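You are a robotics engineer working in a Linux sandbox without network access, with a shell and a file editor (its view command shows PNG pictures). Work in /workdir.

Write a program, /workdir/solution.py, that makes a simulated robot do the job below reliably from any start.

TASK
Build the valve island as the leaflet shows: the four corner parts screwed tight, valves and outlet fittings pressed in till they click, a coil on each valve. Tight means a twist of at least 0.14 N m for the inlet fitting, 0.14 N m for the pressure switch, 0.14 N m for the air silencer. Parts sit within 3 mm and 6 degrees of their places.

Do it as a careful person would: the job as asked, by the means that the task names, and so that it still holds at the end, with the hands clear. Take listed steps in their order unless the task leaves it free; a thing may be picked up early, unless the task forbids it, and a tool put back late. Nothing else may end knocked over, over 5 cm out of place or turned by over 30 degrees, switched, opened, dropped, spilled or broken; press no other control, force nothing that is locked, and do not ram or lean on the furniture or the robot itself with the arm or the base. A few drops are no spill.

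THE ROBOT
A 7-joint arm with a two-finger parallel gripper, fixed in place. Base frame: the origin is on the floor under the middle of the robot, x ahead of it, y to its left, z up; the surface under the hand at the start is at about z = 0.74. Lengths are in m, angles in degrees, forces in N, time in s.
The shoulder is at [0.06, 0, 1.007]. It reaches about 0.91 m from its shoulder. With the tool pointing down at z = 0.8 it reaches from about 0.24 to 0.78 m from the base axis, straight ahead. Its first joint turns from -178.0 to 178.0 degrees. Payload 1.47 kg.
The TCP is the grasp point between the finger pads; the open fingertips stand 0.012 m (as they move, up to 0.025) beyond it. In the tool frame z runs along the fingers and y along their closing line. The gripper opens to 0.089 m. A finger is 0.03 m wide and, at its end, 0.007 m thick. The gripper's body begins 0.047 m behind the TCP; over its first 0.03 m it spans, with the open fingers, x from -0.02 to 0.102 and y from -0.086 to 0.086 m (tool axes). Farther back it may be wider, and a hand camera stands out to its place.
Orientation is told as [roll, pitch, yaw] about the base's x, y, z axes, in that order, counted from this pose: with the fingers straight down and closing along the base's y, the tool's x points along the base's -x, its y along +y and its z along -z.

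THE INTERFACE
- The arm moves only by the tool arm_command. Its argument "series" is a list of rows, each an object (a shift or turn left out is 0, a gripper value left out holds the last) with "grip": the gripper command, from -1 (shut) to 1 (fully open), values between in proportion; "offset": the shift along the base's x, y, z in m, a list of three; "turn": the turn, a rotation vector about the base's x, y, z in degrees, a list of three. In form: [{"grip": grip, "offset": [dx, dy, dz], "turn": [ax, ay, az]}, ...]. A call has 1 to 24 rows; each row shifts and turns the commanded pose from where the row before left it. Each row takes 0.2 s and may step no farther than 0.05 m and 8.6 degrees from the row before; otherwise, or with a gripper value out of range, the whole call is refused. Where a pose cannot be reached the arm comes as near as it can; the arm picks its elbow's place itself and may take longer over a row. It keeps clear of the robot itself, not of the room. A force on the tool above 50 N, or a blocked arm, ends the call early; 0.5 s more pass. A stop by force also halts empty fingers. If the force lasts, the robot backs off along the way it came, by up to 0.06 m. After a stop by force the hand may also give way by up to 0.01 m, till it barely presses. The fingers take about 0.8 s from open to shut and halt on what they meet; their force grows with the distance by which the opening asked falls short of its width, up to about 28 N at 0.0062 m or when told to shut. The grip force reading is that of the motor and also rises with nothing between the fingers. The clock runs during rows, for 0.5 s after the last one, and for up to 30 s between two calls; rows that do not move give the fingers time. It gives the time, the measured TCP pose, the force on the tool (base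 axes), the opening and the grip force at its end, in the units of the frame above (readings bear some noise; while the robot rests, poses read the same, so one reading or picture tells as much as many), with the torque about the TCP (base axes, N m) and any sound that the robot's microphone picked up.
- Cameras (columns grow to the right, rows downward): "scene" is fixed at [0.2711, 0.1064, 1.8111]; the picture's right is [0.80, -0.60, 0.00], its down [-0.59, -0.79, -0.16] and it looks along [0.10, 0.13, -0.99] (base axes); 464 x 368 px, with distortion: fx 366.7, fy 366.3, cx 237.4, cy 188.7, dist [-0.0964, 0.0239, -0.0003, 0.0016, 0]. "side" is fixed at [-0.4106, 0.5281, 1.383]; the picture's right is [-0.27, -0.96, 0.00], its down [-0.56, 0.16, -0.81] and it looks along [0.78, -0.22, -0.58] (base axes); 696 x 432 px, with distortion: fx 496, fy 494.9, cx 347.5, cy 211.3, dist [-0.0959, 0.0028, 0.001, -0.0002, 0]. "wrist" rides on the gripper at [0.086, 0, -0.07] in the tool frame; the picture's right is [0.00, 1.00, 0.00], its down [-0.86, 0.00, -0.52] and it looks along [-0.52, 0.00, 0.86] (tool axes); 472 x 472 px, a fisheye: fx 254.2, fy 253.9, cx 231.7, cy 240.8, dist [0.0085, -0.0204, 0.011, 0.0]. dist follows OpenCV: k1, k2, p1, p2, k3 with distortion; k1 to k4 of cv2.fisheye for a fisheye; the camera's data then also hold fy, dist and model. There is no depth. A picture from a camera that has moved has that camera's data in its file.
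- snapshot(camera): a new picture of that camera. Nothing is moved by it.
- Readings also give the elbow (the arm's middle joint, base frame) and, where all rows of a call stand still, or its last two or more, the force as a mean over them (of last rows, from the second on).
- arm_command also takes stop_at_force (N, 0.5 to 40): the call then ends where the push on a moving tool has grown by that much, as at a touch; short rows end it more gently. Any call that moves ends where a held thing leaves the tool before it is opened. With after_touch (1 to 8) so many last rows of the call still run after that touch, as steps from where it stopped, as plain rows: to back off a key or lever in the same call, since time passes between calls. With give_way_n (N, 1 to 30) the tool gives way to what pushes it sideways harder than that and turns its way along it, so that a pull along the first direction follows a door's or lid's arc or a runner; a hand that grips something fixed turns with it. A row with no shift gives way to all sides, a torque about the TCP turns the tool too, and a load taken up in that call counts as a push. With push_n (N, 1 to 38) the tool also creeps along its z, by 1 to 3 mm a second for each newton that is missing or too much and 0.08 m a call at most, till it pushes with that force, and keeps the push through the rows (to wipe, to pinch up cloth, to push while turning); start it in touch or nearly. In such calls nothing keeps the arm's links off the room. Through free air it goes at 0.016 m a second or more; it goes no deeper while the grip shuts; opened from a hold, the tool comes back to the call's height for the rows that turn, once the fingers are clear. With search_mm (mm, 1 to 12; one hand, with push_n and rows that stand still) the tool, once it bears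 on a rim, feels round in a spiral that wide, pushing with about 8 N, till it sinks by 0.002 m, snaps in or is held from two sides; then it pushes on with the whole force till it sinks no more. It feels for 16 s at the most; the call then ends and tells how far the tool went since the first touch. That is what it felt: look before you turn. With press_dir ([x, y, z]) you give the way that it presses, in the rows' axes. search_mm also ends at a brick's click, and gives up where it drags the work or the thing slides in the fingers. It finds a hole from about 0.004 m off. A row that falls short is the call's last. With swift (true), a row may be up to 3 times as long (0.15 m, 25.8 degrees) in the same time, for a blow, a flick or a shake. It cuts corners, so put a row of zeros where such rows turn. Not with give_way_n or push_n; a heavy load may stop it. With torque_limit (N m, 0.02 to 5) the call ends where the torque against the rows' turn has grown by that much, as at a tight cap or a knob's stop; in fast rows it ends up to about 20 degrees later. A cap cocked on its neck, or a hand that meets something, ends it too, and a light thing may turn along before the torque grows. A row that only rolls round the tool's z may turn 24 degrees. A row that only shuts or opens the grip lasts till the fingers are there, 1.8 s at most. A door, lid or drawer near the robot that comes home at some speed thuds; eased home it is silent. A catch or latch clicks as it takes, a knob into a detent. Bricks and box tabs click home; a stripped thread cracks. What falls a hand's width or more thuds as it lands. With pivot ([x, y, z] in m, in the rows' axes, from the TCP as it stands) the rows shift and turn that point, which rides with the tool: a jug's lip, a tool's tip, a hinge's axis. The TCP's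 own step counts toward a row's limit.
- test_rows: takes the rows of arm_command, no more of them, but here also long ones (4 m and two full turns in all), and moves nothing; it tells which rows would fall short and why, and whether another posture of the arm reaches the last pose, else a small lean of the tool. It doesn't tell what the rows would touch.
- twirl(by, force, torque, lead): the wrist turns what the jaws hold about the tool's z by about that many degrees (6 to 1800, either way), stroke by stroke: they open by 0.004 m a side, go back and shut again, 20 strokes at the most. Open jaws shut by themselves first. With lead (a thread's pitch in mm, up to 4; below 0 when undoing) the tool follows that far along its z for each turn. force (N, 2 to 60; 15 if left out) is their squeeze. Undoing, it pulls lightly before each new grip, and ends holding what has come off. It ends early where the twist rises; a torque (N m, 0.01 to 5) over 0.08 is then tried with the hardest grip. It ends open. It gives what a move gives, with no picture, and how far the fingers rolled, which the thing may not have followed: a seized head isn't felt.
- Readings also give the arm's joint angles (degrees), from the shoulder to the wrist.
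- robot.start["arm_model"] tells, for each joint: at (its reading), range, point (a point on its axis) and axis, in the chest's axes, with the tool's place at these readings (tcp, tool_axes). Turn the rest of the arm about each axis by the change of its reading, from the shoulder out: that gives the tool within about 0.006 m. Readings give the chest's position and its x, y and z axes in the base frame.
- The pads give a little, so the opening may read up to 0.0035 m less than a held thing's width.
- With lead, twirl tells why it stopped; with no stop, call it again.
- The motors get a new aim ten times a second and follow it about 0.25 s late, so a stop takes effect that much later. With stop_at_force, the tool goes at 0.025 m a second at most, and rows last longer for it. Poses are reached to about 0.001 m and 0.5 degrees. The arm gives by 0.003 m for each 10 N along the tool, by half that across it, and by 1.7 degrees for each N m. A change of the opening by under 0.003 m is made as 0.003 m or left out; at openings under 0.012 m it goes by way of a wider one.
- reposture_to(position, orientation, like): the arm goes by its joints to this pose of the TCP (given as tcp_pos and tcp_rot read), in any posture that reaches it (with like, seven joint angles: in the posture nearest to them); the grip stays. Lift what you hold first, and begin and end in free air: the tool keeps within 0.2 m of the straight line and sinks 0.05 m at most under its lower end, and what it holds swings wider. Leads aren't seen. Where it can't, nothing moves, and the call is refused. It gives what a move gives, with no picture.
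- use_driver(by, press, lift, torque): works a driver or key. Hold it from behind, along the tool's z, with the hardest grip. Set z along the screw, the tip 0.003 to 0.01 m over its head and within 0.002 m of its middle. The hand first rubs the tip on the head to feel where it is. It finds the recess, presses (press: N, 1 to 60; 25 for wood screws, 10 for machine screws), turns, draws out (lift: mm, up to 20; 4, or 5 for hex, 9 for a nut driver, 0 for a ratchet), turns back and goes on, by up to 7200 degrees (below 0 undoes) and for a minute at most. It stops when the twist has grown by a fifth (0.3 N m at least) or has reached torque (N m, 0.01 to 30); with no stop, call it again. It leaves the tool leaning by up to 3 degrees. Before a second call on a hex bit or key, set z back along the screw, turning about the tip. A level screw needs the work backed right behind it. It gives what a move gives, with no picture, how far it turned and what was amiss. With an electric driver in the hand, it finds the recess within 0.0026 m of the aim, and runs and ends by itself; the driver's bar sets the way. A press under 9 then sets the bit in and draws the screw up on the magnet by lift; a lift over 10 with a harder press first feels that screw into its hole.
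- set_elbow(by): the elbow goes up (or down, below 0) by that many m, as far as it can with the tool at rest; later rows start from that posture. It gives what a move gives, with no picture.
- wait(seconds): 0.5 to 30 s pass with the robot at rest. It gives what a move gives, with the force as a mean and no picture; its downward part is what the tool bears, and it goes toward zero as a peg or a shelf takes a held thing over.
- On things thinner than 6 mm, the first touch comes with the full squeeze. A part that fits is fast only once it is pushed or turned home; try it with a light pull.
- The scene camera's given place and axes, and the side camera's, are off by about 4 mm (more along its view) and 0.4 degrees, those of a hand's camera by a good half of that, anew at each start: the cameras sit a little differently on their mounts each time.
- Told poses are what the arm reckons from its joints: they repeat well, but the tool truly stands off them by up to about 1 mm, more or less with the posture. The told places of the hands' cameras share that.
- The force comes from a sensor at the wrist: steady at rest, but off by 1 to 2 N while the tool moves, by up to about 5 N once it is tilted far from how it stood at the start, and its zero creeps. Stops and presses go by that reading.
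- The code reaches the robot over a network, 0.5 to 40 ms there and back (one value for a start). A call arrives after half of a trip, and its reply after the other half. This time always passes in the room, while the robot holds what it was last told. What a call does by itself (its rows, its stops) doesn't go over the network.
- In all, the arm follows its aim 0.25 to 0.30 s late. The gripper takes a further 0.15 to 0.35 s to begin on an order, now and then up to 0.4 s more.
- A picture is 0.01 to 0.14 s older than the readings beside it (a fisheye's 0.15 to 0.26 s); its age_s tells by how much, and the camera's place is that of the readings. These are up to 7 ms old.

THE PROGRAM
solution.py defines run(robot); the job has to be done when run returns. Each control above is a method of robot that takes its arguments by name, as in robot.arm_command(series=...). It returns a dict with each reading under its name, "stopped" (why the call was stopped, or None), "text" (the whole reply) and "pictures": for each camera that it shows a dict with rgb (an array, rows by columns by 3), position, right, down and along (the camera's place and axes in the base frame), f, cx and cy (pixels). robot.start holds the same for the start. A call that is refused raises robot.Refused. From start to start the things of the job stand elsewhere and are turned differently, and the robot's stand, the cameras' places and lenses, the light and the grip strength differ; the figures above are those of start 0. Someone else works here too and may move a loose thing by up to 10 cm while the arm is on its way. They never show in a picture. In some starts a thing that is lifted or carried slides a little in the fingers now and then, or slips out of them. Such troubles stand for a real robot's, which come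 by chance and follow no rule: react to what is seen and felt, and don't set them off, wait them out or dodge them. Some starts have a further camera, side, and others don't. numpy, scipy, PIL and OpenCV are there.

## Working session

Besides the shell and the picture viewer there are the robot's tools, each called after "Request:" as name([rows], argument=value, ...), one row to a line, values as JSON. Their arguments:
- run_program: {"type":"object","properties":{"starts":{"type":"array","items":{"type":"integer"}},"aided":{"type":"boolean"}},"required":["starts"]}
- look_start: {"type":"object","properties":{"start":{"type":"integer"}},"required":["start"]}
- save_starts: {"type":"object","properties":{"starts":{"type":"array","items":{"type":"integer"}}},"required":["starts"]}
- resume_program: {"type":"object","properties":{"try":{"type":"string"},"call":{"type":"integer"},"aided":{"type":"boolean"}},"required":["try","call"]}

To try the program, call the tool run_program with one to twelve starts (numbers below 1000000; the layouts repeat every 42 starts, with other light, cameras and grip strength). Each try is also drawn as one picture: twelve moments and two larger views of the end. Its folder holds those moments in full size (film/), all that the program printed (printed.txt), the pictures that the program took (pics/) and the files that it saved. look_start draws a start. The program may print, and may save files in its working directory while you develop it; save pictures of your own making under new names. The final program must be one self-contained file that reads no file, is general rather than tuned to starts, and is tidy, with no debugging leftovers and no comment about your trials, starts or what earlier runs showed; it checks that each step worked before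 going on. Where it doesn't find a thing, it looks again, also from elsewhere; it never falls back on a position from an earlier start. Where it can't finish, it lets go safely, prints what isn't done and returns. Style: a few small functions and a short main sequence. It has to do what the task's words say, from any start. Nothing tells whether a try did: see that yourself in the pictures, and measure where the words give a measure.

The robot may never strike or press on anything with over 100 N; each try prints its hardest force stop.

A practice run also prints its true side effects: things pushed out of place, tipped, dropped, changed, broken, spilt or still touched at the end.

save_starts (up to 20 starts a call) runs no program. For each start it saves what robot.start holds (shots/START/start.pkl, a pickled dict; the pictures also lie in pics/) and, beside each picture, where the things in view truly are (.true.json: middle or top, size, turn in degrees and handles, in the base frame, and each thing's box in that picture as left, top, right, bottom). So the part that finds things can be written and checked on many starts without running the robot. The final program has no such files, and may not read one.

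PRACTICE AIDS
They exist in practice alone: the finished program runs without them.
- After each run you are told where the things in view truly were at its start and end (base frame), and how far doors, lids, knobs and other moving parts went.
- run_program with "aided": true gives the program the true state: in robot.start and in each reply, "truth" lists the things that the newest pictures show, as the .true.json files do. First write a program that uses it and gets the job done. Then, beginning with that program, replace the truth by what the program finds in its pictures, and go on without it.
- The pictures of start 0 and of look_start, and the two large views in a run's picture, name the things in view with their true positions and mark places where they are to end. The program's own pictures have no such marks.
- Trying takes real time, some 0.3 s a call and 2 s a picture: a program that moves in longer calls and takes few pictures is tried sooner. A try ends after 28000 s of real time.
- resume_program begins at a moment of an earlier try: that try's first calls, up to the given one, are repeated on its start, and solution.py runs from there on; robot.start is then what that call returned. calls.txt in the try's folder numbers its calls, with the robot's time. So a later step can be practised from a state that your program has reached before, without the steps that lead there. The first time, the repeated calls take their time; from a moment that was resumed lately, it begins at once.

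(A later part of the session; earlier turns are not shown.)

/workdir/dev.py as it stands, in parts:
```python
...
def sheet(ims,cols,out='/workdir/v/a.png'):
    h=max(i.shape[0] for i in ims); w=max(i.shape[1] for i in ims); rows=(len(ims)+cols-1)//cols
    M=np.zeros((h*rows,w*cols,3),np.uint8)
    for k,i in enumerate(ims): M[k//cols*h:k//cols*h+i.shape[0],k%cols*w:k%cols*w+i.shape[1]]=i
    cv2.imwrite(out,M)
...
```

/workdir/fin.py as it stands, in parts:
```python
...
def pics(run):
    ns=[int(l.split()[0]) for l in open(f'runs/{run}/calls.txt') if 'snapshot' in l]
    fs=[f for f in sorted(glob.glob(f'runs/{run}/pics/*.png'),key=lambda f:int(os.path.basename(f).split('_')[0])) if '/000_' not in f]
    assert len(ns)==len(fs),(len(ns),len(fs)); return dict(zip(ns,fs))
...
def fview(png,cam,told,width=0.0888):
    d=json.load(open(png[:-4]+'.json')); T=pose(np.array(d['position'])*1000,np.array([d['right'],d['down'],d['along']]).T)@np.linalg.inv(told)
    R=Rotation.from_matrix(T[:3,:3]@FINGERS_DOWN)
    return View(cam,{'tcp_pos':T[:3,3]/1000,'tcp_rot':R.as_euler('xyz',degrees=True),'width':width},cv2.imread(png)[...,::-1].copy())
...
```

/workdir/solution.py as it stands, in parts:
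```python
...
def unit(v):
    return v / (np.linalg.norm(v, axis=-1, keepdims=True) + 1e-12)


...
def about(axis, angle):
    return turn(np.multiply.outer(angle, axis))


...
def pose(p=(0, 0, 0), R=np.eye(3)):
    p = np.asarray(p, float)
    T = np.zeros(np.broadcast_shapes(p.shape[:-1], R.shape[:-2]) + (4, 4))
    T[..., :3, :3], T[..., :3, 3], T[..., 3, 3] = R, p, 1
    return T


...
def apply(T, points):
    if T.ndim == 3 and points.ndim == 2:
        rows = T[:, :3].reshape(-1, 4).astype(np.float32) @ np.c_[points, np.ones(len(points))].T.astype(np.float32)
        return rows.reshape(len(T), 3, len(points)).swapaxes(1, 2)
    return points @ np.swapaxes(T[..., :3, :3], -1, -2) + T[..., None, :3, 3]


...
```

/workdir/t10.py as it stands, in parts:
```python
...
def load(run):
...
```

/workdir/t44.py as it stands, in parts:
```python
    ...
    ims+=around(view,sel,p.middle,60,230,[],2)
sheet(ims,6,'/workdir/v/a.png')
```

```bash
cd /workdir && cat > t46.py <<'EOF'
from fin import *
M={8412:(405,355,-110),8413:(311,434,73),8414:(409,326,-145),8415:(221,454,-67),8416:(463,314,-131),8417:(440,-85,-25),8418:(408,-54,173),8419:(466,120,-90),8420:(585,82,4),8421:(405,416,36),8422:(429,386,-147),8423:(442,163,6)}
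ims=[]
for s,(x,y,a) in M.items():
    run=f'040_start{s}'; P=pics(run); T=pose([x,y,767],about(Z,a)); pts=apply(T,np.array([[-113,40,20.],[-113,-40,15]]))
    best=None
    for n in sorted(P)[-30:]:
        d=json.load(open(P[n][:-4]+'.json')); q=(pts-np.array(d['position'])*1000)@np.array([d['right'],d['down'],d['along']]).T
        th=np.arctan2(np.hypot(q[:,0],q[:,1]),q[:,2]); uv=np.array([d['cx'],d['cy']])+d['f']*th[:,None]*unit(q[:,:2])
        cost=th.max()+np.linalg.norm(q,axis=1).max()/600+(uv[:,1].max()>340)
        if best is None or cost<best[0]: best=(cost,n,uv.mean(0))
    _,n,(u,v)=best; i=cv2.resize(cv2.getRectSubPix(cv2.imread(P[n]),(220,220),(float(u),float(v))),(330,330),interpolation=cv2.INTER_CUBIC)
    cv2.putText(i,f'{s} call {n}',(4,20),0,.6,(0,255,255),2); ims.append(i)
sheet(ims,4,'/workdir/v/a.png')
EOF
python t46.py; grep -n "#" solution.py | grep -v "# -----" ; grep -n "open(\|print(\|^import\|^from\|truth" solution.py
```

```text
88:# Colours as fractions of a tray's white, then how widely their brightness and their hue vary.
408:# How far a fit may shift and turn a thing: a slab on the table, a loose part, a part in the jaws.
560:SPARE_COLOURS = {"inlet": ["steel"]}  # for a part that can stand with its key colour underneath
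1194:# By family: the stretch of a part that takes the pads, and how far down it the fingertips reach for mounting.
1199:# T is the tool's pose in the part's frame; a square grasp meets two faces flat, so the part keeps its pose in the jaws.
1547:# In the leaflet's order: the kind of part and the place of its lower end in the manifold's frame.
1557:# By family: the height over its seat at which a part first touches and below which it is in, the push and the twist.
8:from collections import namedtuple
9:from contextlib import suppress
10:from functools import cached_property, lru_cache
11:from itertools import product
13:import cv2
14:import numpy as np
15:from scipy.ndimage import map_coordinates
16:from scipy.spatial.transform import Rotation
17:from scipy.stats import siegelslopes
1739:            print(f"Looking round again: {trouble}.")
1750:    print("Not done: " + ", ".join(kind for kind, *_ in left) if left else "The valve island is built.")
```

View /workdir/v/a.png

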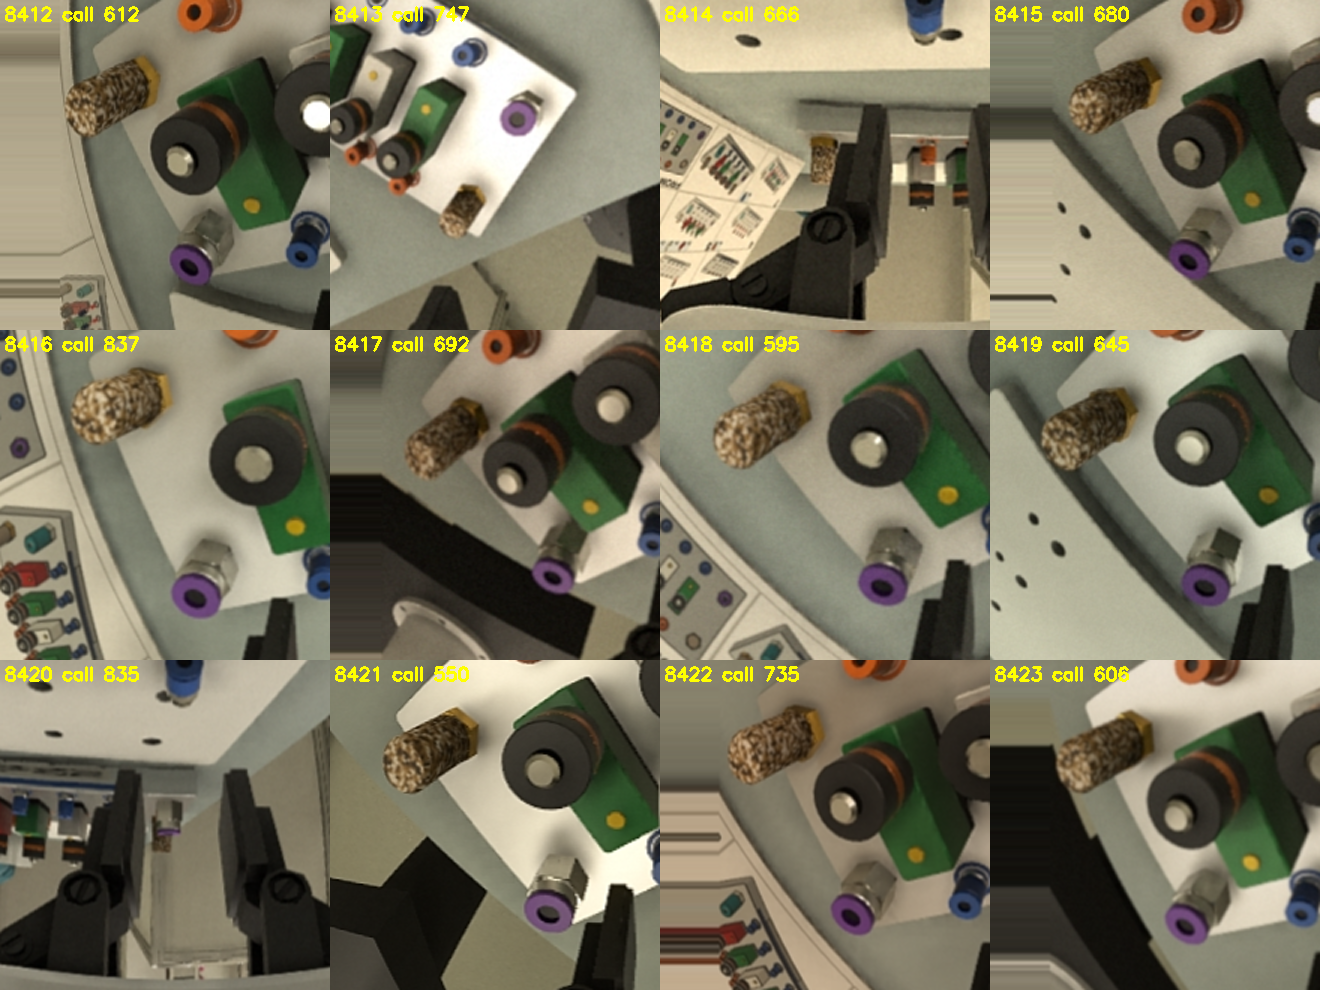

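Request:
run_program(starts=[8424,8425,8426,8427,8428,8429,8430,8431,8432,8433,8434,8435])

```text
start 8424: the program ran to its end; ended at 1452 s after 599 calls; force stops 0; side effects: none; picture: runs/041_start8424/film.png
truly, at the start (base frame, m): valve manifold middle [0.483, 0.084, 0.753], turned 22.0 degrees; solenoid coil middle [0.384, 0.26, 0.767], turned -94.0 degrees; solenoid coil middle [0.473, 0.436, 0.767], turned -53.0 degrees; solenoid coil middle [0.371, 0.361, 0.767], turned 121.0 degrees; solenoid coil middle [0.367, 0.454, 0.767], turned 7.0 degrees; air valve middle [0.552, 0.46, 0.781], turned -90.0 degrees; outlet fitting middle [0.342, -0.243, 0.747], turned 55.0 degrees; outlet fitting middle [0.467, -0.14, 0.761], turned -90.0 degrees; air valve middle [0.552, 0.34, 0.781], turned -90.0 degrees; outlet fitting middle [0.407, -0.2, 0.761], turned -90.0 degrees; outlet fitting middle [0.467, -0.2, 0.761], turned -90.0 degrees; air valve middle [0.552, 0.4, 0.781], turned -90.0 degrees; outlet fitting middle [0.407, -0.26, 0.761], turned -90.0 degrees; outlet fitting middle [0.467, -0.26, 0.761], turned -90.0 degrees; air valve middle [0.552, 0.28, 0.781], turned -90.0 degrees; outlet fitting middle [0.343, -0.179, 0.747], turned -60.0 degrees
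truly, at the end (base frame, m): valve manifold middle [0.482, 0.084, 0.753], turned 22.0 degrees; solenoid coil middle [0.458, 0.087, 0.812], turned 160.0 degrees; solenoid coil middle [0.419, 0.071, 0.812], turned 24.0 degrees; solenoid coil middle [0.498, 0.103, 0.812], turned -111.0 degrees; solenoid coil middle [0.537, 0.119, 0.812], turned 129.0 degrees; air valve middle [0.424, 0.06, 0.793], turned 22.0 degrees; outlet fitting middle [0.521, 0.043, 0.773], turned -23.0 degrees; outlet fitting middle [0.444, 0.124, 0.773], turned 165.0 degrees; air valve middle [0.463, 0.076, 0.793], turned 22.0 degrees; outlet fitting middle [0.483, 0.028, 0.773], turned -41.0 degrees; outlet fitting middle [0.482, 0.14, 0.773], turned 137.0 degrees; air valve middle [0.502, 0.091, 0.793], turned 22.0 degrees; outlet fitting middle [0.444, 0.012, 0.773], turned -37.0 degrees; outlet fitting middle [0.521, 0.155, 0.773], turned 124.0 degrees; air valve middle [0.541, 0.107, 0.792], turned 22.0 degrees; outlet fitting middle [0.56, 0.059, 0.773], turned -60.0 degrees
The valve island is built.

start 8425: the program ran to its end; ended at 1677 s after 715 calls; force stops 0; side effects: none; picture: runs/041_start8425/film.png
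truly, at the start (base frame, m): valve manifold middle [0.341, 0.401, 0.753], turned 59.0 degrees; solenoid coil middle [0.122, 0.493, 0.767], turned -153.0 degrees; solenoid coil middle [0.15, 0.45, 0.751], turned -150.0 degrees; solenoid coil middle [0.159, 0.609, 0.767], turned 93.0 degrees; solenoid coil middle [0.041, 0.56, 0.767], turned -165.0 degrees; air valve middle [0.101, 0.751, 0.781], turned -45.0 degrees; outlet fitting middle [0.422, 0.209, 0.761], turned -45.0 degrees; outlet fitting middle [0.464, 0.251, 0.761], turned -45.0 degrees; air valve middle [0.185, 0.666, 0.781], turned -45.0 degrees; outlet fitting middle [0.464, 0.166, 0.761], turned -45.0 degrees; outlet fitting middle [0.506, 0.209, 0.761], turned -45.0 degrees; air valve middle [0.143, 0.708, 0.781], turned -45.0 degrees; outlet fitting middle [0.506, 0.124, 0.761], turned -45.0 degrees; outlet fitting middle [0.463, 0.078, 0.747], turned 112.0 degrees; air valve middle [0.228, 0.624, 0.781], turned -45.0 degrees; outlet fitting middle [0.436, 0.104, 0.747], turned -4.0 degrees
truly, at the end (base frame, m): valve manifold middle [0.345, 0.396, 0.753], turned 56.0 degrees; solenoid coil middle [0.37, 0.456, 0.812], turned -177.0 degrees; solenoid coil middle [0.299, 0.351, 0.812], turned -64.0 degrees; solenoid coil middle [0.323, 0.386, 0.812], turned 28.0 degrees; solenoid coil middle [0.347, 0.42, 0.812], turned 151.0 degrees; air valve middle [0.357, 0.414, 0.793], turned 56.0 degrees; outlet fitting middle [0.352, 0.315, 0.773], turned 178.0 degrees; outlet fitting middle [0.29, 0.408, 0.773], turned 19.0 degrees; air valve middle [0.333, 0.379, 0.793], turned 56.0 degrees; outlet fitting middle [0.376, 0.35, 0.773], turned -173.0 degrees; outlet fitting middle [0.314, 0.443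, 0.773], turned -9.0 degrees; air valve middle [0.31, 0.344, 0.793], turned 56.0 degrees; outlet fitting middle [0.4, 0.384, 0.773], turned -144.0 degrees; outlet fitting middle [0.337, 0.478, 0.773], turned -51.0 degrees; air valve middle [0.381, 0.448, 0.793], turned 56.0 degrees; outlet fitting middle [0.423, 0.419, 0.773], turned 174.0 degrees
Looking round again: the manifold is not where it was.
The valve island is built.

start 8426: the program ran to its end; ended at 1899 s after 769 calls; force stops 0; side effects: none; picture: runs/041_start8426/film.png
truly, at the start (base frame, m): valve manifold middle [0.379, 0.334, 0.753], turned 47.0 degrees; solenoid coil middle [0.207, 0.475, 0.767], turned 71.0 degrees; solenoid coil middle [0.317, 0.479, 0.751], turned 58.0 degrees; solenoid coil middle [0.266, 0.421, 0.751], turned 49.0 degrees; solenoid coil middle [0.102, 0.448, 0.767], turned 137.0 degrees; air valve middle [0.136, 0.645, 0.781], turned -45.0 degrees; outlet fitting middle [0.458, 0.118, 0.761], turned -45.0 degrees; outlet fitting middle [0.5, 0.16, 0.761], turned -45.0 degrees; air valve middle [0.221, 0.56, 0.781], turned -45.0 degrees; outlet fitting middle [0.5, 0.076, 0.761], turned -45.0 degrees; outlet fitting middle [0.542, 0.118, 0.761], turned -45.0 degrees; air valve middle [0.228, 0.349, 0.751], turned 158.0 degrees; outlet fitting middle [0.585, -0.01, 0.761], turned -42.0 degrees; outlet fitting middle [0.585, 0.076, 0.761], turned -45.0 degrees; air valve middle [0.263, 0.518, 0.781], turned -45.0 degrees; outlet fitting middle [0.485, -0.001, 0.747], turned -23.0 degrees
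truly, at the end (base frame, m): valve manifold middle [0.379, 0.334, 0.753], turned 47.0 degrees; solenoid coil middle [0.327, 0.296, 0.812], turned 114.0 degrees; solenoid coil middle [0.414, 0.388, 0.812], turned 93.0 degrees; solenoid coil middle [0.385, 0.358, 0.812], turned -148.0 degrees; solenoid coil middle [0.356, 0.326, 0.812], turned 164.0 degrees; air valve middle [0.336, 0.288, 0.792], turned 47.0 degrees; outlet fitting middle [0.374, 0.252, 0.773], turned 149.0 degrees; outlet fitting middle [0.327, 0.354, 0.773], turned 3.0 degrees; air valve middle [0.365, 0.318, 0.793], turned 47.0 degrees; outlet fitting middle [0.403, 0.283, 0.773], turned 159.0 degrees; outlet fitting middle [0.356, 0.385, 0.773], turned -34.0 degrees; air valve middle [0.394, 0.349, 0.793], turned 47.0 degrees; outlet fitting middle [0.432, 0.313, 0.773], turned -162.0 degrees; outlet fitting middle [0.298, 0.323, 0.773], turned 40.0 degrees; air valve middle [0.423, 0.38, 0.793], turned 47.0 degrees; outlet fitting middle [0.461, 0.344, 0.773], turned -47.0 degrees
The valve island is built.

start 8427: the program ran to its end; ended at 1503 s after 638 calls; force stops 0; side effects: none; picture: runs/041_start8427/film.png
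truly, at the start (base frame, m): valve manifold middle [0.344, 0.343, 0.753], turned -129.0 degrees; solenoid coil middle [0.035, 0.559, 0.767], turned 30.0 degrees; solenoid coil middle [0.139, 0.485, 0.767], turned 47.0 degrees; solenoid coil middle [0.042, 0.452, 0.767], turned -150.0 degrees; solenoid coil middle [0.151, 0.368, 0.751], turned -41.0 degrees; air valve middle [0.108, 0.66, 0.781], turned -50.0 degrees; outlet fitting middle [0.422, 0.153, 0.761], turned -45.0 degrees; outlet fitting middle [0.465, 0.196, 0.761], turned -45.0 degrees; air valve middle [0.184, 0.567, 0.781], turned -50.0 degrees; outlet fitting middle [0.465, 0.111, 0.761], turned -45.0 degrees; outlet fitting middle [0.507, 0.153, 0.761], turned -45.0 degrees; air valve middle [0.146, 0.613, 0.781], turned -50.0 degrees; outlet fitting middle [0.507, 0.068, 0.761], turned -45.0 degrees; outlet fitting middle [0.549, 0.111, 0.761], turned -45.0 degrees; air valve middle [0.222, 0.521, 0.781], turned -50.0 degrees; outlet fitting middle [0.465, 0.023, 0.747], turned -147.0 degrees
truly, at the end (base frame, m): valve manifold middle [0.344, 0.343, 0.753], turned -129.0 degrees; solenoid coil middle [0.339, 0.319, 0.812], turned -83.0 degrees; solenoid coil middle [0.393, 0.384, 0.812], turned 41.0 degrees; solenoid coil middle [0.367, 0.351, 0.812], turned -170.0 degrees; solenoid coil middle [0.313, 0.286, 0.812], turned -114.0 degrees; air valve middle [0.331, 0.326, 0.792], turned -129.0 degrees; outlet fitting middle [0.317, 0.392, 0.773], turned 118.0 degrees; outlet fitting middle [0.344, 0.261, 0.773], turned -74.0 degrees; air valve middle [0.357, 0.359, 0.793], turned -129.0 degrees; outlet fitting middle [0.29, 0.359, 0.773], turned 176.0 degrees; outlet fitting middle [0.371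, 0.293, 0.773], turned -55.0 degrees; air valve middle [0.384, 0.391, 0.792], turned -129.0 degrees; outlet fitting middle [0.343, 0.424, 0.773], turned 149.0 degrees; outlet fitting middle [0.397, 0.326, 0.773], turned 4.0 degrees; air valve middle [0.304, 0.294, 0.793], turned -129.0 degrees; outlet fitting middle [0.263, 0.327, 0.773], turned 151.0 degrees
The valve island is built.

start 8428: the program ran to its end; ended at 1702 s after 718 calls; force stops 0; side effects: none; picture: runs/041_start8428/film.png
truly, at the start (base frame, m): valve manifold middle [0.459, -0.087, 0.753], turned 114.0 degrees; solenoid coil middle [0.318, 0.192, 0.767], turned 54.0 degrees; solenoid coil middle [0.364, 0.309, 0.767], turned -72.0 degrees; solenoid coil middle [0.328, 0.15, 0.767], turned 154.0 degrees; solenoid coil middle [0.444, 0.272, 0.767], turned -103.0 degrees; air valve middle [0.505, 0.307, 0.781], turned -93.0 degrees; outlet fitting middle [0.357, -0.29, 0.761], turned -90.0 degrees; outlet fitting middle [0.297, -0.39, 0.747], turned 162.0 degrees; air valve middle [0.5, 0.187, 0.781], turned -93.0 degrees; outlet fitting middle [0.357, -0.35, 0.761], turned -90.0 degrees; outlet fitting middle [0.417, -0.35, 0.761], turned -90.0 degrees; air valve middle [0.503, 0.247, 0.781], turned -93.0 degrees; outlet fitting middle [0.295, -0.437, 0.747], turned 79.0 degrees; outlet fitting middle [0.417, -0.41, 0.761], turned -90.0 degrees; air valve middle [0.497, 0.127, 0.781], turned -93.0 degrees; outlet fitting middle [0.357, -0.47, 0.761], turned -90.0 degrees
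truly, at the end (base frame, m): valve manifold middle [0.459, -0.087, 0.753], turned 114.0 degrees; solenoid coil middle [0.439, -0.072, 0.812], turned -59.0 degrees; solenoid coil middle [0.422, -0.034, 0.812], turned 143.0 degrees; solenoid coil middle [0.456, -0.111, 0.812], turned 156.0 degrees; solenoid coil middle [0.473, -0.15, 0.812], turned -82.0 degrees; air valve middle [0.451, -0.067, 0.793], turned 114.0 degrees; outlet fitting middle [0.532, -0.124, 0.773], turned 120.0 degrees; outlet fitting middle [0.386, -0.05, 0.773], turned -142.0 degrees; air valve middle [0.467, -0.106, 0.792], turned 114.0 degrees; outlet fitting middle [0.515, -0.085, 0.773], turned 128.0 degrees; outlet fitting middle [0.436, -0.165, 0.773], turned -29.0 degrees; air valve middle [0.484, -0.144, 0.793], turned 114.0 degrees; outlet fitting middle [0.481, -0.008, 0.773], turned 99.0 degrees; outlet fitting middle [0.403, -0.088, 0.773], turned -94.0 degrees; air valve middle [0.434, -0.029, 0.792], turned 114.0 degrees; outlet fitting middle [0.498, -0.047, 0.773], turned 159.0 degrees
Looking round again: the part slipped out of the jaws.
The valve island is built.

start 8429: the program ran to its end; ended at 1569 s after 602 calls; force stops 0; side effects: none; picture: runs/041_start8429/film.png
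truly, at the start (base frame, m): valve manifold middle [0.455, 0.341, 0.753], turned -39.0 degrees; solenoid coil middle [0.328, 0.531, 0.767], turned -101.0 degrees; solenoid coil middle [0.234, 0.627, 0.767], turned -56.0 degrees; solenoid coil middle [0.266, 0.589, 0.767], turned -144.0 degrees; solenoid coil middle [0.224, 0.478, 0.767], turned 33.0 degrees; air valve middle [0.245, 0.693, 0.781], turned -44.0 degrees; outlet fitting middle [0.564, 0.153, 0.761], turned -45.0 degrees; outlet fitting middle [0.606, 0.196, 0.761], turned -45.0 degrees; air valve middle [0.332, 0.61, 0.781], turned -44.0 degrees; outlet fitting middle [0.606, 0.111, 0.761], turned -45.0 degrees; outlet fitting middle [0.648, 0.153, 0.761], turned -45.0 degrees; air valve middle [0.288, 0.651, 0.781], turned -44.0 degrees; outlet fitting middle [0.631, -0.003, 0.747], turned 97.0 degrees; outlet fitting middle [0.691, 0.111, 0.761], turned -45.0 degrees; air valve middle [0.457, 0.535, 0.751], turned -136.0 degrees; outlet fitting middle [0.691, 0.026, 0.761], turned -45.0 degrees
truly, at the end (base frame, m): valve manifold middle [0.455, 0.341, 0.753], turned -39.0 degrees; solenoid coil middle [0.328, 0.531, 0.767], turned -101.0 degrees; solenoid coil middle [0.234, 0.627, 0.767], turned -56.0 degrees; solenoid coil middle [0.266, 0.589, 0.767], turned -144.0 degrees; solenoid coil middle [0.224, 0.478, 0.767], turned 33.0 degrees; air valve middle [0.472, 0.328, 0.793], turned -39.0 degrees; outlet fitting middle [0.564, 0.153, 0.761], turned -45.0 degrees; outlet fitting middle [0.472, 0.394, 0.773], turned 153.0 degrees; air valve middle [0.439, 0.354, 0.793], turned -39.0 degrees; outlet fitting middle [0.606, 0.111, 0.761], turned -45.0 degrees; outlet fitting middle [0.439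, 0.421, 0.773], turned -178.0 degrees; air valve middle [0.406, 0.381, 0.793], turned -39.0 degrees; outlet fitting middle [0.631, -0.003, 0.747], turned 97.0 degrees; outlet fitting middle [0.504, 0.368, 0.773], turned 62.0 degrees; air valve middle [0.152, 0.563, 0.767], turned 154.0 degrees; outlet fitting middle [0.691, 0.026, 0.761], turned -45.0 degrees
Looking round again: no free way.
Looking round again: no free way.
Looking round again: no free way.
Looking round again: no free way.
Looking round again: no free way.
Looking round again: no free way.
Looking round again: no free way.
Looking round again: no free way.
Not done: red valve, coil, coil, coil, coil, blue fitting, blue fitting, blue fitting, blue fitting

start 8430: the program ran to its end; ended at 1741 s after 736 calls; force stops 0; side effects: none; picture: runs/041_start8430/film.png
truly, at the start (base frame, m): valve manifold middle [0.359, 0.298, 0.753], turned 143.0 degrees; solenoid coil middle [0.114, 0.562, 0.767], turned -71.0 degrees; solenoid coil middle [0.215, 0.49, 0.767], turned -27.0 degrees; solenoid coil middle [0.277, 0.44, 0.751], turned 54.0 degrees; solenoid coil middle [0.102, 0.456, 0.767], turned -32.0 degrees; air valve middle [0.124, 0.647, 0.781], turned -42.0 degrees; outlet fitting middle [0.501, -0.016, 0.747], turned -99.0 degrees; outlet fitting middle [0.5, 0.16, 0.761], turned -45.0 degrees; air valve middle [0.213, 0.567, 0.781], turned -42.0 degrees; outlet fitting middle [0.5, 0.076, 0.761], turned -45.0 degrees; outlet fitting middle [0.542, 0.118, 0.761], turned -45.0 degrees; air valve middle [0.168, 0.607, 0.781], turned -42.0 degrees; outlet fitting middle [0.438, 0.047, 0.747], turned -179.0 degrees; outlet fitting middle [0.585, 0.076,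 0.761], turned -45.0 degrees; air valve middle [0.367, 0.514, 0.751], turned 51.0 degrees; outlet fitting middle [0.541, -0.05, 0.747], turned -50.0 degrees
truly, at the end (base frame, m): valve manifold middle [0.359, 0.298, 0.753], turned 144.0 degrees; solenoid coil middle [0.335, 0.301, 0.812], turned -89.0 degrees; solenoid coil middle [0.369, 0.276, 0.812], turned 81.0 degrees; solenoid coil middle [0.301, 0.326, 0.812], turned 71.0 degrees; solenoid coil middle [0.403, 0.251, 0.812], turned 74.0 degrees; air valve middle [0.342, 0.311, 0.793], turned 144.0 degrees; outlet fitting middle [0.373, 0.352, 0.773], turned 83.0 degrees; outlet fitting middle [0.379, 0.219, 0.773], turned 107.0 degrees; air valve middle [0.376, 0.286, 0.792], turned 144.0 degrees; outlet fitting middle [0.441, 0.302, 0.773], turned 87.0 degrees; outlet fitting middle [0.345, 0.244, 0.773], turned 79.0 degrees; air valve middle [0.41, 0.261, 0.793], turned 144.0 degrees; outlet fitting middle [0.407, 0.327, 0.773], turned -103.0 degrees; outlet fitting middle [0.311, 0.268, 0.773], turned 42.0 degrees; air valve middle [0.309, 0.335, 0.793], turned 144.0 degrees; outlet fitting middle [0.339, 0.377, 0.773], turned 7.0 degrees
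Looking round again: the silencer is not where it was.
The valve island is built.

start 8431: the program ran to its end; ended at 1713 s after 712 calls; force stops 0; side effects: none; picture: runs/041_start8431/film.png
truly, at the start (base frame, m): valve manifold middle [0.348, 0.442, 0.753], turned -41.0 degrees; solenoid coil middle [0.076, 0.485, 0.767], turned -83.0 degrees; solenoid coil middle [0.043, 0.524, 0.767], turned 138.0 degrees; solenoid coil middle [-0.077, 0.59, 0.767], turned 4.0 degrees; solenoid coil middle [0.02, 0.68, 0.767], turned -38.0 degrees; air valve middle [0.065, 0.716, 0.781], turned -45.0 degrees; outlet fitting middle [0.382, 0.167, 0.761], turned -42.0 degrees; outlet fitting middle [0.422, 0.211, 0.761], turned -42.0 degrees; air valve middle [0.15, 0.631, 0.781], turned -45.0 degrees; outlet fitting middle [0.426, 0.127, 0.761], turned -42.0 degrees; outlet fitting middle [0.466, 0.172, 0.761], turned -42.0 degrees; air valve middle [0.129, 0.418, 0.751], turned 41.0 degrees; outlet fitting middle [0.454, 0.018, 0.747], turned 107.0 degrees; outlet fitting middle [0.511, 0.132, 0.761], turned -42.0 degrees; air valve middle [0.192, 0.588, 0.781], turned -45.0 degrees; outlet fitting middle [0.516, 0.047, 0.761], turned -42.0 degrees
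truly, at the end (base frame, m): valve manifold middle [0.348, 0.442, 0.753], turned -41.0 degrees; solenoid coil middle [0.308, 0.493, 0.812], turned 130.0 degrees; solenoid coil middle [0.34, 0.465, 0.812], turned -11.0 degrees; solenoid coil middle [0.372, 0.438, 0.812], turned -179.0 degrees; solenoid coil middle [0.404, 0.41, 0.812], turned 140.0 degrees; air valve middle [0.301, 0.484, 0.793], turned -41.0 degrees; outlet fitting middle [0.266, 0.444, 0.773], turned -46.0 degrees; outlet fitting middle [0.366, 0.495, 0.773], turned -145.0 degrees; air valve middle [0.332, 0.456, 0.793], turned -41.0 degrees; outlet fitting middle [0.298, 0.417, 0.773], turned -31.0 degrees; outlet fitting middle [0.43, 0.44, 0.773], turned 107.0 degrees; air valve middle [0.364, 0.428, 0.792], turned -41.0 degrees; outlet fitting middle [0.361, 0.361, 0.773], turned -11.0 degrees; outlet fitting middle [0.398, 0.467, 0.773], turned 123.0 degrees; air valve middle [0.396, 0.401, 0.793], turned -41.0 degrees; outlet fitting middle [0.329, 0.389, 0.773], turned 22.0 degrees
Looking round again: the part slipped out of the jaws.
Looking round again: the part slipped out of the jaws.
The valve island is built.

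start 8432: the program ran to its end; ended at 1665 s after 705 calls; force stops 0; side effects: none; picture: runs/041_start8432/film.png
truly, at the start (base frame, m): valve manifold middle [0.467, 0.368, 0.753], turned 22.0 degrees; solenoid coil middle [0.16, 0.543, 0.767], turned 149.0 degrees; solenoid coil middle [0.122, 0.629, 0.767], turned 100.0 degrees; solenoid coil middle [0.255, 0.548, 0.767], turned 148.0 degrees; solenoid coil middle [0.081, 0.592, 0.767], turned -97.0 degrees; air valve middle [0.207, 0.716, 0.781], turned -45.0 degrees; outlet fitting middle [0.529, 0.17, 0.761], turned -46.0 degrees; outlet fitting middle [0.492, 0.112, 0.747], turned -126.0 degrees; air valve middle [0.291, 0.631, 0.781], turned -45.0 degrees; outlet fitting middle [0.571, 0.127, 0.761], turned -46.0 degrees; outlet fitting middle [0.614, 0.168, 0.761], turned -46.0 degrees; air valve middle [0.249, 0.673, 0.781], turned -45.0 degrees; outlet fitting middle [0.612, 0.083, 0.761], turned -46.0 degrees; outlet fitting middle [0.656, 0.125, 0.761], turned -46.0 degrees; air valve middle [0.442, 0.585, 0.751], turned -138.0 degrees; outlet fitting middle [0.653, 0.04, 0.761], turned -46.0 degrees
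truly, at the end (base frame, m): valve manifold middle [0.467, 0.368, 0.753], turned 23.0 degrees; solenoid coil middle [0.482, 0.388, 0.812], turned -16.0 degrees; solenoid coil middle [0.404, 0.355, 0.812], turned 34.0 degrees; solenoid coil middle [0.443, 0.371, 0.812], turned 107.0 degrees; solenoid coil middle [0.521, 0.404, 0.812], turned -24.0 degrees; air valve middle [0.487, 0.376, 0.792], turned 23.0 degrees; outlet fitting middle [0.429, 0.296, 0.773], turned 154.0 degrees; outlet fitting middle [0.505, 0.44, 0.773], turned 19.0 degrees; air valve middle [0.448, 0.36, 0.792], turned 23.0 degrees; outlet fitting middle [0.545, 0.344, 0.773], turned 180.0 degrees; outlet fitting middle [0.428, 0.408, 0.773], turned 176.0 degrees; air valve middle [0.409, 0.344, 0.792], turned 23.0 degrees; outlet fitting middle [0.507, 0.328, 0.773], turned -168.0 degrees; outlet fitting middle [0.389, 0.392, 0.773], turned -139.0 degrees; air valve middle [0.525, 0.393, 0.792], turned 23.0 degrees; outlet fitting middle [0.468, 0.312, 0.773], turned -27.0 degrees
The valve island is built.

start 8433: the program ran to its end; ended at 1780 s after 765 calls; force stops 0; side effects: none; picture: runs/041_start8433/film.png
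truly, at the start (base frame, m): valve manifold middle [0.376, 0.397, 0.753], turned -129.0 degrees; solenoid coil middle [0.101, 0.647, 0.767], turned 84.0 degrees; solenoid coil middle [0.185, 0.569, 0.767], turned 88.0 degrees; solenoid coil middle [0.196, 0.52, 0.767], turned -47.0 degrees; solenoid coil middle [0.119, 0.486, 0.767], turned -88.0 degrees; air valve middle [0.136, 0.716, 0.781], turned -45.0 degrees; outlet fitting middle [0.458, 0.189, 0.761], turned -45.0 degrees; outlet fitting middle [0.5, 0.231, 0.761], turned -45.0 degrees; air valve middle [0.221, 0.631, 0.781], turned -45.0 degrees; outlet fitting middle [0.5, 0.146, 0.761], turned -45.0 degrees; outlet fitting middle [0.542, 0.189, 0.761], turned -45.0 degrees; air valve middle [0.178, 0.673, 0.781], turned -45.0 degrees; outlet fitting middle [0.414, 0.142, 0.747], turned -23.0 degrees; outlet fitting middle [0.482, 0.071, 0.747], turned 46.0 degrees; air valve middle [0.371, 0.586, 0.751], turned 55.0 degrees; outlet fitting middle [0.585, 0.061, 0.761], turned -45.0 degrees
truly, at the end (base frame, m): valve manifold middle [0.375, 0.397, 0.753], turned -129.0 degrees; solenoid coil middle [0.345, 0.34, 0.812], turned 50.0 degrees; solenoid coil middle [0.425, 0.438, 0.812], turned 178.0 degrees; solenoid coil middle [0.398, 0.406, 0.812], turned -42.0 degrees; solenoid coil middle [0.371, 0.373, 0.812], turned -177.0 degrees; air valve middle [0.362, 0.381, 0.792], turned -129.0 degrees; outlet fitting middle [0.375, 0.479, 0.773], turned 126.0 degrees; outlet fitting middle [0.455, 0.413, 0.773], turned 9.0 degrees; air valve middle [0.389, 0.414, 0.792], turned -129.0 degrees; outlet fitting middle [0.322, 0.414, 0.773], turned -170.0 degrees; outlet fitting middle [0.429, 0.381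, 0.773], turned -8.0 degrees; air valve middle [0.415, 0.446, 0.793], turned -129.0 degrees; outlet fitting middle [0.295, 0.381, 0.773], turned 153.0 degrees; outlet fitting middle [0.402, 0.348, 0.773], turned -84.0 degrees; air valve middle [0.336, 0.348, 0.792], turned -129.0 degrees; outlet fitting middle [0.348, 0.446, 0.773], turned 160.0 degrees
Looking round again: the silencer is not where it was.
The valve island is built.

start 8434: the program ran to its end; ended at 1658 s after 707 calls; force stops 0; side effects: none; picture: runs/041_start8434/film.png
truly, at the start (base frame, m): valve manifold middle [0.428, -0.056, 0.753], turned -164.0 degrees; solenoid coil middle [0.552, 0.112, 0.751], turned 146.0 degrees; solenoid coil middle [0.375, 0.221, 0.767], turned -161.0 degrees; solenoid coil middle [0.451, 0.298, 0.767], turned -176.0 degrees; solenoid coil middle [0.482, 0.351, 0.767], turned 152.0 degrees; air valve middle [0.486, 0.1, 0.751], turned 168.0 degrees; outlet fitting middle [0.292, -0.292, 0.747], turned 112.0 degrees; outlet fitting middle [0.465, -0.185, 0.747], turned -5.0 degrees; air valve middle [0.502, 0.24, 0.781], turned -90.0 degrees; outlet fitting middle [0.357, -0.3, 0.761], turned -90.0 degrees; outlet fitting middle [0.417, -0.3, 0.761], turned -90.0 degrees; air valve middle [0.502, 0.3, 0.781], turned -90.0 degrees; outlet fitting middle [0.417, -0.24, 0.761], turned -126.0 degrees; outlet fitting middle [0.417, -0.36, 0.761], turned -90.0 degrees; air valve middle [0.502, 0.18, 0.781], turned -90.0 degrees; outlet fitting middle [0.357, -0.42, 0.761], turned -90.0 degrees
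truly, at the end (base frame, m): valve manifold middle [0.428, -0.056, 0.753], turned -164.0 degrees; solenoid coil middle [0.371, -0.085, 0.812], turned 71.0 degrees; solenoid coil middle [0.452, -0.061, 0.812], turned -87.0 degrees; solenoid coil middle [0.411, -0.073, 0.812], turned 69.0 degrees; solenoid coil middle [0.492, -0.05, 0.812], turned -137.0 degrees; air valve middle [0.408, -0.062, 0.793], turned -164.0 degrees; outlet fitting middle [0.353, -0.023, 0.773], turned 171.0 degrees; outlet fitting middle [0.422, -0.112, 0.773], turned -59.0 degrees; air valve middle [0.448, -0.05, 0.793], turned -164.0 degrees; outlet fitting middle [0.394, -0.012, 0.773], turned 140.0 degrees; outlet fitting middle [0.503, -0.089, 0.773], turned -52.0 degrees; air valve middle [0.489, -0.039, 0.792], turned -164.0 degrees; outlet fitting middle [0.475, 0.011, 0.773], turned 53.0 degrees; outlet fitting middle [0.462, -0.1, 0.773], turned -58.0 degrees; air valve middle [0.368, -0.074, 0.792], turned -164.0 degrees; outlet fitting middle [0.434, 0.0, 0.773], turned 137.0 degrees
Looking round again: the part slipped out of the jaws.
The valve island is built.

start 8435: the program ran to its end; ended at 1581 s after 660 calls; force stops 0; side effects: none; picture: runs/041_start8435/film.png
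truly, at the start (base frame, m): valve manifold middle [0.433, 0.115, 0.753], turned 158.0 degrees; solenoid coil middle [0.447, 0.305, 0.767], turned -162.0 degrees; solenoid coil middle [0.422, 0.454, 0.767], turned 108.0 degrees; solenoid coil middle [0.293, 0.329, 0.751], turned 77.0 degrees; solenoid coil middle [0.344, 0.281, 0.767], turned 38.0 degrees; air valve middle [0.496, 0.51, 0.781], turned -85.0 degrees; outlet fitting middle [0.357, -0.09, 0.761], turned -90.0 degrees; outlet fitting middle [0.417, -0.09, 0.761], turned -90.0 degrees; air valve middle [0.506, 0.391, 0.781], turned -85.0 degrees; outlet fitting middle [0.297, -0.075, 0.747], turned 96.0 degrees; outlet fitting middle [0.417, -0.15, 0.761], turned -90.0 degrees; air valve middle [0.501, 0.451, 0.781], turned -85.0 degrees; outlet fitting middle [0.29, -0.107, 0.747], turned -107.0 degrees; outlet fitting middle [0.417, -0.21, 0.761], turned -90.0 degrees; air valve middle [0.512, 0.331, 0.781], turned -85.0 degrees; outlet fitting middle [0.357, -0.27, 0.761], turned -90.0 degrees
truly, at the end (base frame, m): valve manifold middle [0.433, 0.115, 0.753], turned 158.0 degrees; solenoid coil middle [0.488, 0.081, 0.812], turned 13.0 degrees; solenoid coil middle [0.41, 0.112, 0.812], turned 17.0 degrees; solenoid coil middle [0.37, 0.128, 0.812], turned -15.0 degrees; solenoid coil middle [0.449, 0.096, 0.812], turned -162.0 degrees; air valve middle [0.492, 0.092, 0.792], turned 158.0 degrees; outlet fitting middle [0.511, 0.14, 0.773], turned -102.0 degrees; outlet fitting middle [0.355, 0.09, 0.773], turned 6.0 degrees; air valve middle [0.453, 0.107, 0.793], turned 158.0 degrees; outlet fitting middle [0.394, 0.187, 0.773], turned 80.0 degrees; outlet fitting middle [0.433, 0.059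, 0.773], turned 91.0 degrees; air valve middle [0.414, 0.123, 0.793], turned 158.0 degrees; outlet fitting middle [0.433, 0.171, 0.773], turned -89.0 degrees; outlet fitting middle [0.394, 0.075, 0.773], turned 65.0 degrees; air valve middle [0.375, 0.139, 0.792], turned 158.0 degrees; outlet fitting middle [0.472, 0.155, 0.773], turned -62.0 degrees
The valve island is built.
```

```bash
cd /workdir && tail -45 runs/041_start8429/calls.txt | tr '\n' ';'; echo; cat src/d_arm.py
```

```text
558 1449.9 s snapshot;559 1451.7 s arm_command;560 1451.8 s snapshot;561 1453.6 s arm_command;562 1453.6 s snapshot;563 1455.5 s arm_command;564 1455.5 s snapshot;565 1457.6 s arm_command;566 1457.6 s snapshot;567 1459.7 s arm_command;568 1459.7 s snapshot;569 1490.6 s arm_command;570 1490.6 s snapshot;571 1492.5 s arm_command;572 1497.9 s arm_command;573 1498.9 s arm_command;574 1498.9 s snapshot;575 1505.5 s arm_command;576 1505.6 s snapshot;577 1507.4 s arm_command;578 1507.4 s snapshot;579 1509.4 s arm_command;580 1509.4 s snapshot;581 1511.4 s arm_command;582 1511.5 s snapshot;583 1518.8 s arm_command;584 1518.9 s snapshot;585 1520.7 s arm_command;586 1520.8 s snapshot;587 1522.9 s arm_command;588 1522.9 s snapshot;589 1524.8 s arm_command;590 1524.8 s snapshot;591 1526.7 s arm_command;592 1526.8 s snapshot;593 1528.6 s arm_command;594 1528.7 s snapshot;595 1530.8 s arm_command;596 1530.8 s snapshot;597 1532.7 s arm_command;598 1532.7 s snapshot;599 1565.3 s arm_command;600 1565.4 s snapshot;601 1567.3 s arm_command;602 1568.5 s arm_command;


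# ---------------------------------------------------------------- moving

AXIS = np.array([60.0, 0.0, 0.0])
OPEN = 88.8


class Trouble(Exception):
    """A step that did not work out."""


class Relief:
    """The height of the highest thing over every square millimetre."""
    CORNER, SIZE = (-500, -900), (1700, 2100)

    def __init__(self, things, grow=0):
        self.z = np.full(self.SIZE, TABLE, np.float32)
        for thing in things:
            (x, y), patch = self.patch(thing.shape, thing.T.tobytes())
            window = self.z[x:x + patch.shape[0], y:y + patch.shape[1]]
            np.maximum(window, patch, out=window)
        self.z = (cv2.dilate if grow >= 0 else cv2.erode)(self.z, np.ones((2 * abs(grow) + 1,) * 2))

    @classmethod
    @lru_cache(60)
    def patch(cls, shape, packed_pose):
        thing = Thing("", np.frombuffer(packed_pose).reshape(4, 4), shape)
        hull = apply(thing.T, shape.hull)[:, :2] - cls.CORNER
        low, high = (np.clip(v, 0, cls.SIZE).astype(int) for v in (hull.min(0) - 1, hull.max(0) + 3))
        points = grid(np.arange(low[0], high[0]), np.arange(low[1], high[1]), [0]) + np.r_[cls.CORNER, 0]
        eye = points.mean(0) + 1e6 * Z
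        rows = np.array_split(points, len(points) // 2000 + 1)
        depth = np.concatenate([cast([thing], eye, row - eye)[0] for row in rows])
        return low, (1e6 * (1 - np.minimum(depth, 1))).reshape(high - low).astype(np.float32)

    def at(self, points):
        x, y = ((points[..., k] + (0.5 - self.CORNER[k])).astype(np.int32) for k in (0, 1))
        return self.z.take(x * self.SIZE[1] + y, mode="clip")

    def gap(self, points):
        """How far each set of points stays above everything."""
        return (points[..., 2] - self.at(points)).min(-1)


def to_polar(T):
    """Azimuth, radius and height of tool poses, then yaw from the azimuth, roll and tilt."""
    x, y, z = np.moveaxis(T[..., :3, 3] - AXIS, -1, 0)
    azimuth = np.degrees(np.arctan2(y, x))
    yaw, roll, tilt = Rotation.from_matrix(T[..., :3, :3] @ FINGERS_DOWN).as_euler("ZXY", degrees=True).T
    return np.stack([azimuth, np.hypot(x, y), z, (yaw - azimuth) % 360, roll, tilt], -1)


def from_polar(values):
    azimuth, radius, z, yaw, roll, tilt = np.moveaxis(np.asarray(values, float), -1, 0)
    p = AXIS + about(Z, azimuth) @ X * radius[..., None] + np.multiply.outer(z, Z)
    return pose(p, about(Z, azimuth + yaw) @ about(X, roll) @ about(Y, tilt) @ FINGERS_DOWN)


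def between(corners, step=47, angle=8.2):
    """Tool poses along a chain of polar corners, no more than a row apart."""
    poses = []
    for a, b in zip(corners[:-1], corners[1:]):
        fine = from_polar(np.linspace(a, b, 21))
        way = np.linalg.norm(np.diff(fine[:, :3, 3], axis=0), axis=1).max()
        roll = np.linalg.norm(twist_between(fine[:-1], fine[1:]), axis=1).max()
        rows = int(np.ceil(20 * max(way / step, roll / angle) - 1e-3))
        poses += list(from_polar(np.linspace(a, b, rows + 1))[1:])
    return np.array(poses or [from_polar(corners[-1])])


class Kinematics:
    """The arm's joints, from the model that the robot gives."""

    def __init__(self, start):
        model, chest, origin = start["arm_model"], np.array(start["chest axes"]).T, np.array(start["chest position"])
        self.at = np.array(model["at"])
        self.points = (np.array(model["point"]) @ chest.T + origin) * 1000
        self.axes = unit(np.array(model["axis"]) @ chest.T)
        self.tool = pose((chest @ model["tcp"] + origin) * 1000, chest @ np.array(model["tool_axes"]).T)

    def forward(self, q):
        T, points, axes = np.tile(np.eye(4), (len(q), 1, 1)), [], []
        for point, axis, angle in zip(self.points, self.axes, (q - self.at).T):
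            points.append(spot(T, point))
            axes.append(T[:, :3, :3] @ axis)
            R = about(axis, angle)
            T = T @ pose(point - R @ point, R)
        return T @ self.tool, np.stack(points, 1), np.stack(axes, 1)

    def solve(self, poses):
        """Joint angles with the elbow up, a strain (infinite where out of reach) and points round the wrist."""
        wrist, polar = poses[:, :3, 3] - 230 * poses[:, :3, 2] - AXIS, to_polar(poses)
        q = np.tile([0.0, 10, 0, 105, 0, 65, 0], (len(poses), 1))
        q[:, 0] = np.degrees(np.arctan2(wrist[:, 1], wrist[:, 0]))
        q[:, 6] = 180 - polar[:, 3]
        moving = [0, 1, 3, 4, 5, 6]
        for _ in range(16):
            T, points, axes = self.forward(q)
            error = np.hstack([(poses - T)[:, :3, 3] / 300, np.radians(twist_between(T, poses))])
            J = np.concatenate([np.cross(axes, T[:, None, :3, 3] - points) / 300, axes], 2)[:, moving]
            step = np.linalg.solve(J @ J.transpose(0, 2, 1) + 1e-3 * np.eye(6), J @ error[..., None])[..., 0]
            q[:, moving] += np.degrees(step / np.maximum(1, np.abs(step).max(1, keepdims=True) / 0.4))
        excess = np.c_[(np.abs(q[:, 6]) - 125) / 40, (np.abs(q[:, 4]) - 60) / 50, (45 - q[:, 5]) / 30,
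                       (q[:, 5] - 115) / 25, (55 - q[:, 3]) / 22, (q[:, 3] - 145) / 34].clip(0)
        fine = (np.linalg.norm(error, axis=1) < 3e-3) & (excess.max(1) < 1)
        joints = np.stack([points[:, 6], points[:, 5], 0.7 * points[:, 5] + 0.3 * points[:, 3]], 1)
        bulk = (joints[:, :, None] + 60 * directions(20)).reshape(len(q), -1, 3)
        return q, np.where(fine, (excess ** 2).sum(1), np.inf), bulk


class Arm:
    """Moves the tool through poses and keeps the newest reading and the sounds heard."""

    def __init__(self, robot):
        self.robot, self.reading, self.aim = robot, robot.start, tool_pose(robot.start)
        self.kinematics, self.heard = Kinematics(robot.start), ""

    @property
    def T(self):
        return tool_pose(self.reading)

    @property
    def width(self):
        return self.reading["width"] * 1000

    @property  #DEV
    def force(self):  #DEV
        return np.array(self.reading.get("mean force", self.reading["contact_force"]))  #DEV
    def send(self, name, **arguments):
        self.reading = getattr(self.robot, name)(**arguments)
        self.heard += self.reading["text"].partition("heard")[2].split("\n")[0]
        if "left the tool" in (self.reading["stopped"] or ""):
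            self.aim = self.T
            raise Trouble("the part slipped out of the jaws")

    def call(self, name, **arguments):
        """Calls a control that leaves the arm wherever it ends."""
        self.send(name, **arguments)
        self.aim = self.T
        return self.reading["stopped"] or ""

    def follow(self, poses, width=None, rest=0, **options):
        """Steps through the poses; gives the reason if that ended early."""
        rows = []
        for T in poses:
            rows.append({"offset": ((T - self.aim)[:3, 3] / 1000).tolist(),
                         "turn": twist_between(self.aim, T).tolist()})
            self.aim = T
        rows += [{} for _ in range(rest)]
        if width is not None:
            rows[0]["grip"] = float(np.clip(2 * width / OPEN - 1, -1, 1))
        for first in range(0, len(rows), 24):
            self.send("arm_command", series=rows[first:first + 24], **options)
            if self.reading["stopped"] or "out of reach" in self.reading["text"]:
                self.aim = self.T
                return self.reading["stopped"] or "out of reach"
        return None

    def shift(self, by, step=40, **options):
        n = int(np.linalg.norm(by) / step) + 1
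        return self.follow(pose(np.outer(np.arange(1, n + 1) / n, by)) @ self.aim, **options)

    def settle(self):
        """In free air: takes half of the difference between the measured pose and the aim as lasting."""
        self.aim = nudged(self.aim, np.r_[(self.T - self.aim)[:3, 3], twist_between(self.aim, self.T)] / 2)

    def grip(self, width):
        self.follow([], width, rest=1)

    def push(self, force, twist=0.0):
        """Presses along the tool and yields to the sides; a twist to and fro lets a chamfer find its way."""
        swings = (0, 0, 0, 0, 0, 0, 1, 1, -1, -1, -1, -1, 1, 1, 0, 0) if twist else (0,) * 10
        self.call("arm_command", series=[{"turn": [0, 0, twist * k]} for k in swings], push_n=force, give_way_n=1)

    def raise_elbow(self):
        """Undoes the elbow's drift to the side."""
        q = self.kinematics.solve(self.aim[None])[0]
        sag = self.kinematics.forward(q)[1][0, 3, 2] - self.reading["elbow"][2] * 1000
        if sag > 12:
            aim = self.aim
            self.call("set_elbow", by=min(0.3, sag / 1000))
            log("elbow", round(sag), self.reading["joint angles"][2], (self.T - aim)[:3, 3].round(1))  #DEV
            self.follow([aim], rest=2)

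    def repost(self, T):
        """Goes to a pose in free air by the joints, ending with the elbow up."""
        q = self.kinematics.solve(T[None])[0][0]
        angles = Rotation.from_matrix(T[:3, :3] @ FINGERS_DOWN).as_euler("xyz", degrees=True)
        self.call("reposture_to", position=(T[:3, 3] / 1000).tolist(), orientation=angles.tolist(), like=q.tolist())

    def route(self, start, goal, relief, points):
        """Poses from start to goal that carry the points (tool axes) over everything, or None."""
        a, b = to_polar(start), to_polar(goal)
        hubs = [np.r_[v[0], np.clip(v[1], 300, 600), v[2], np.clip(v[3], 35, 325), 0, 0] for v in (a, b)]
        upright = np.abs(np.r_[a[4:], b[4:]]).max() < 20 or abs(a[3] - b[3]) < 40
        for middle in ([[], hubs] if upright else [hubs]):
            corners = np.array([a, *middle, b])
            lift = max(0, 8 - relief.gap(apply(between(corners, 14, 4), points)).min())
            poses = between(np.vstack([a, corners + lift * np.eye(6)[2], b]) if lift else corners)
            _, strain, wrist = self.kinematics.solve(poses)
            within_reach = np.isfinite(strain[min(2, len(poses) - 1):]).all() and poses[:, 2, 3].max() < 1150
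            if within_reach and relief.gap(wrist).min() > 0:
                return poses
        return None
```

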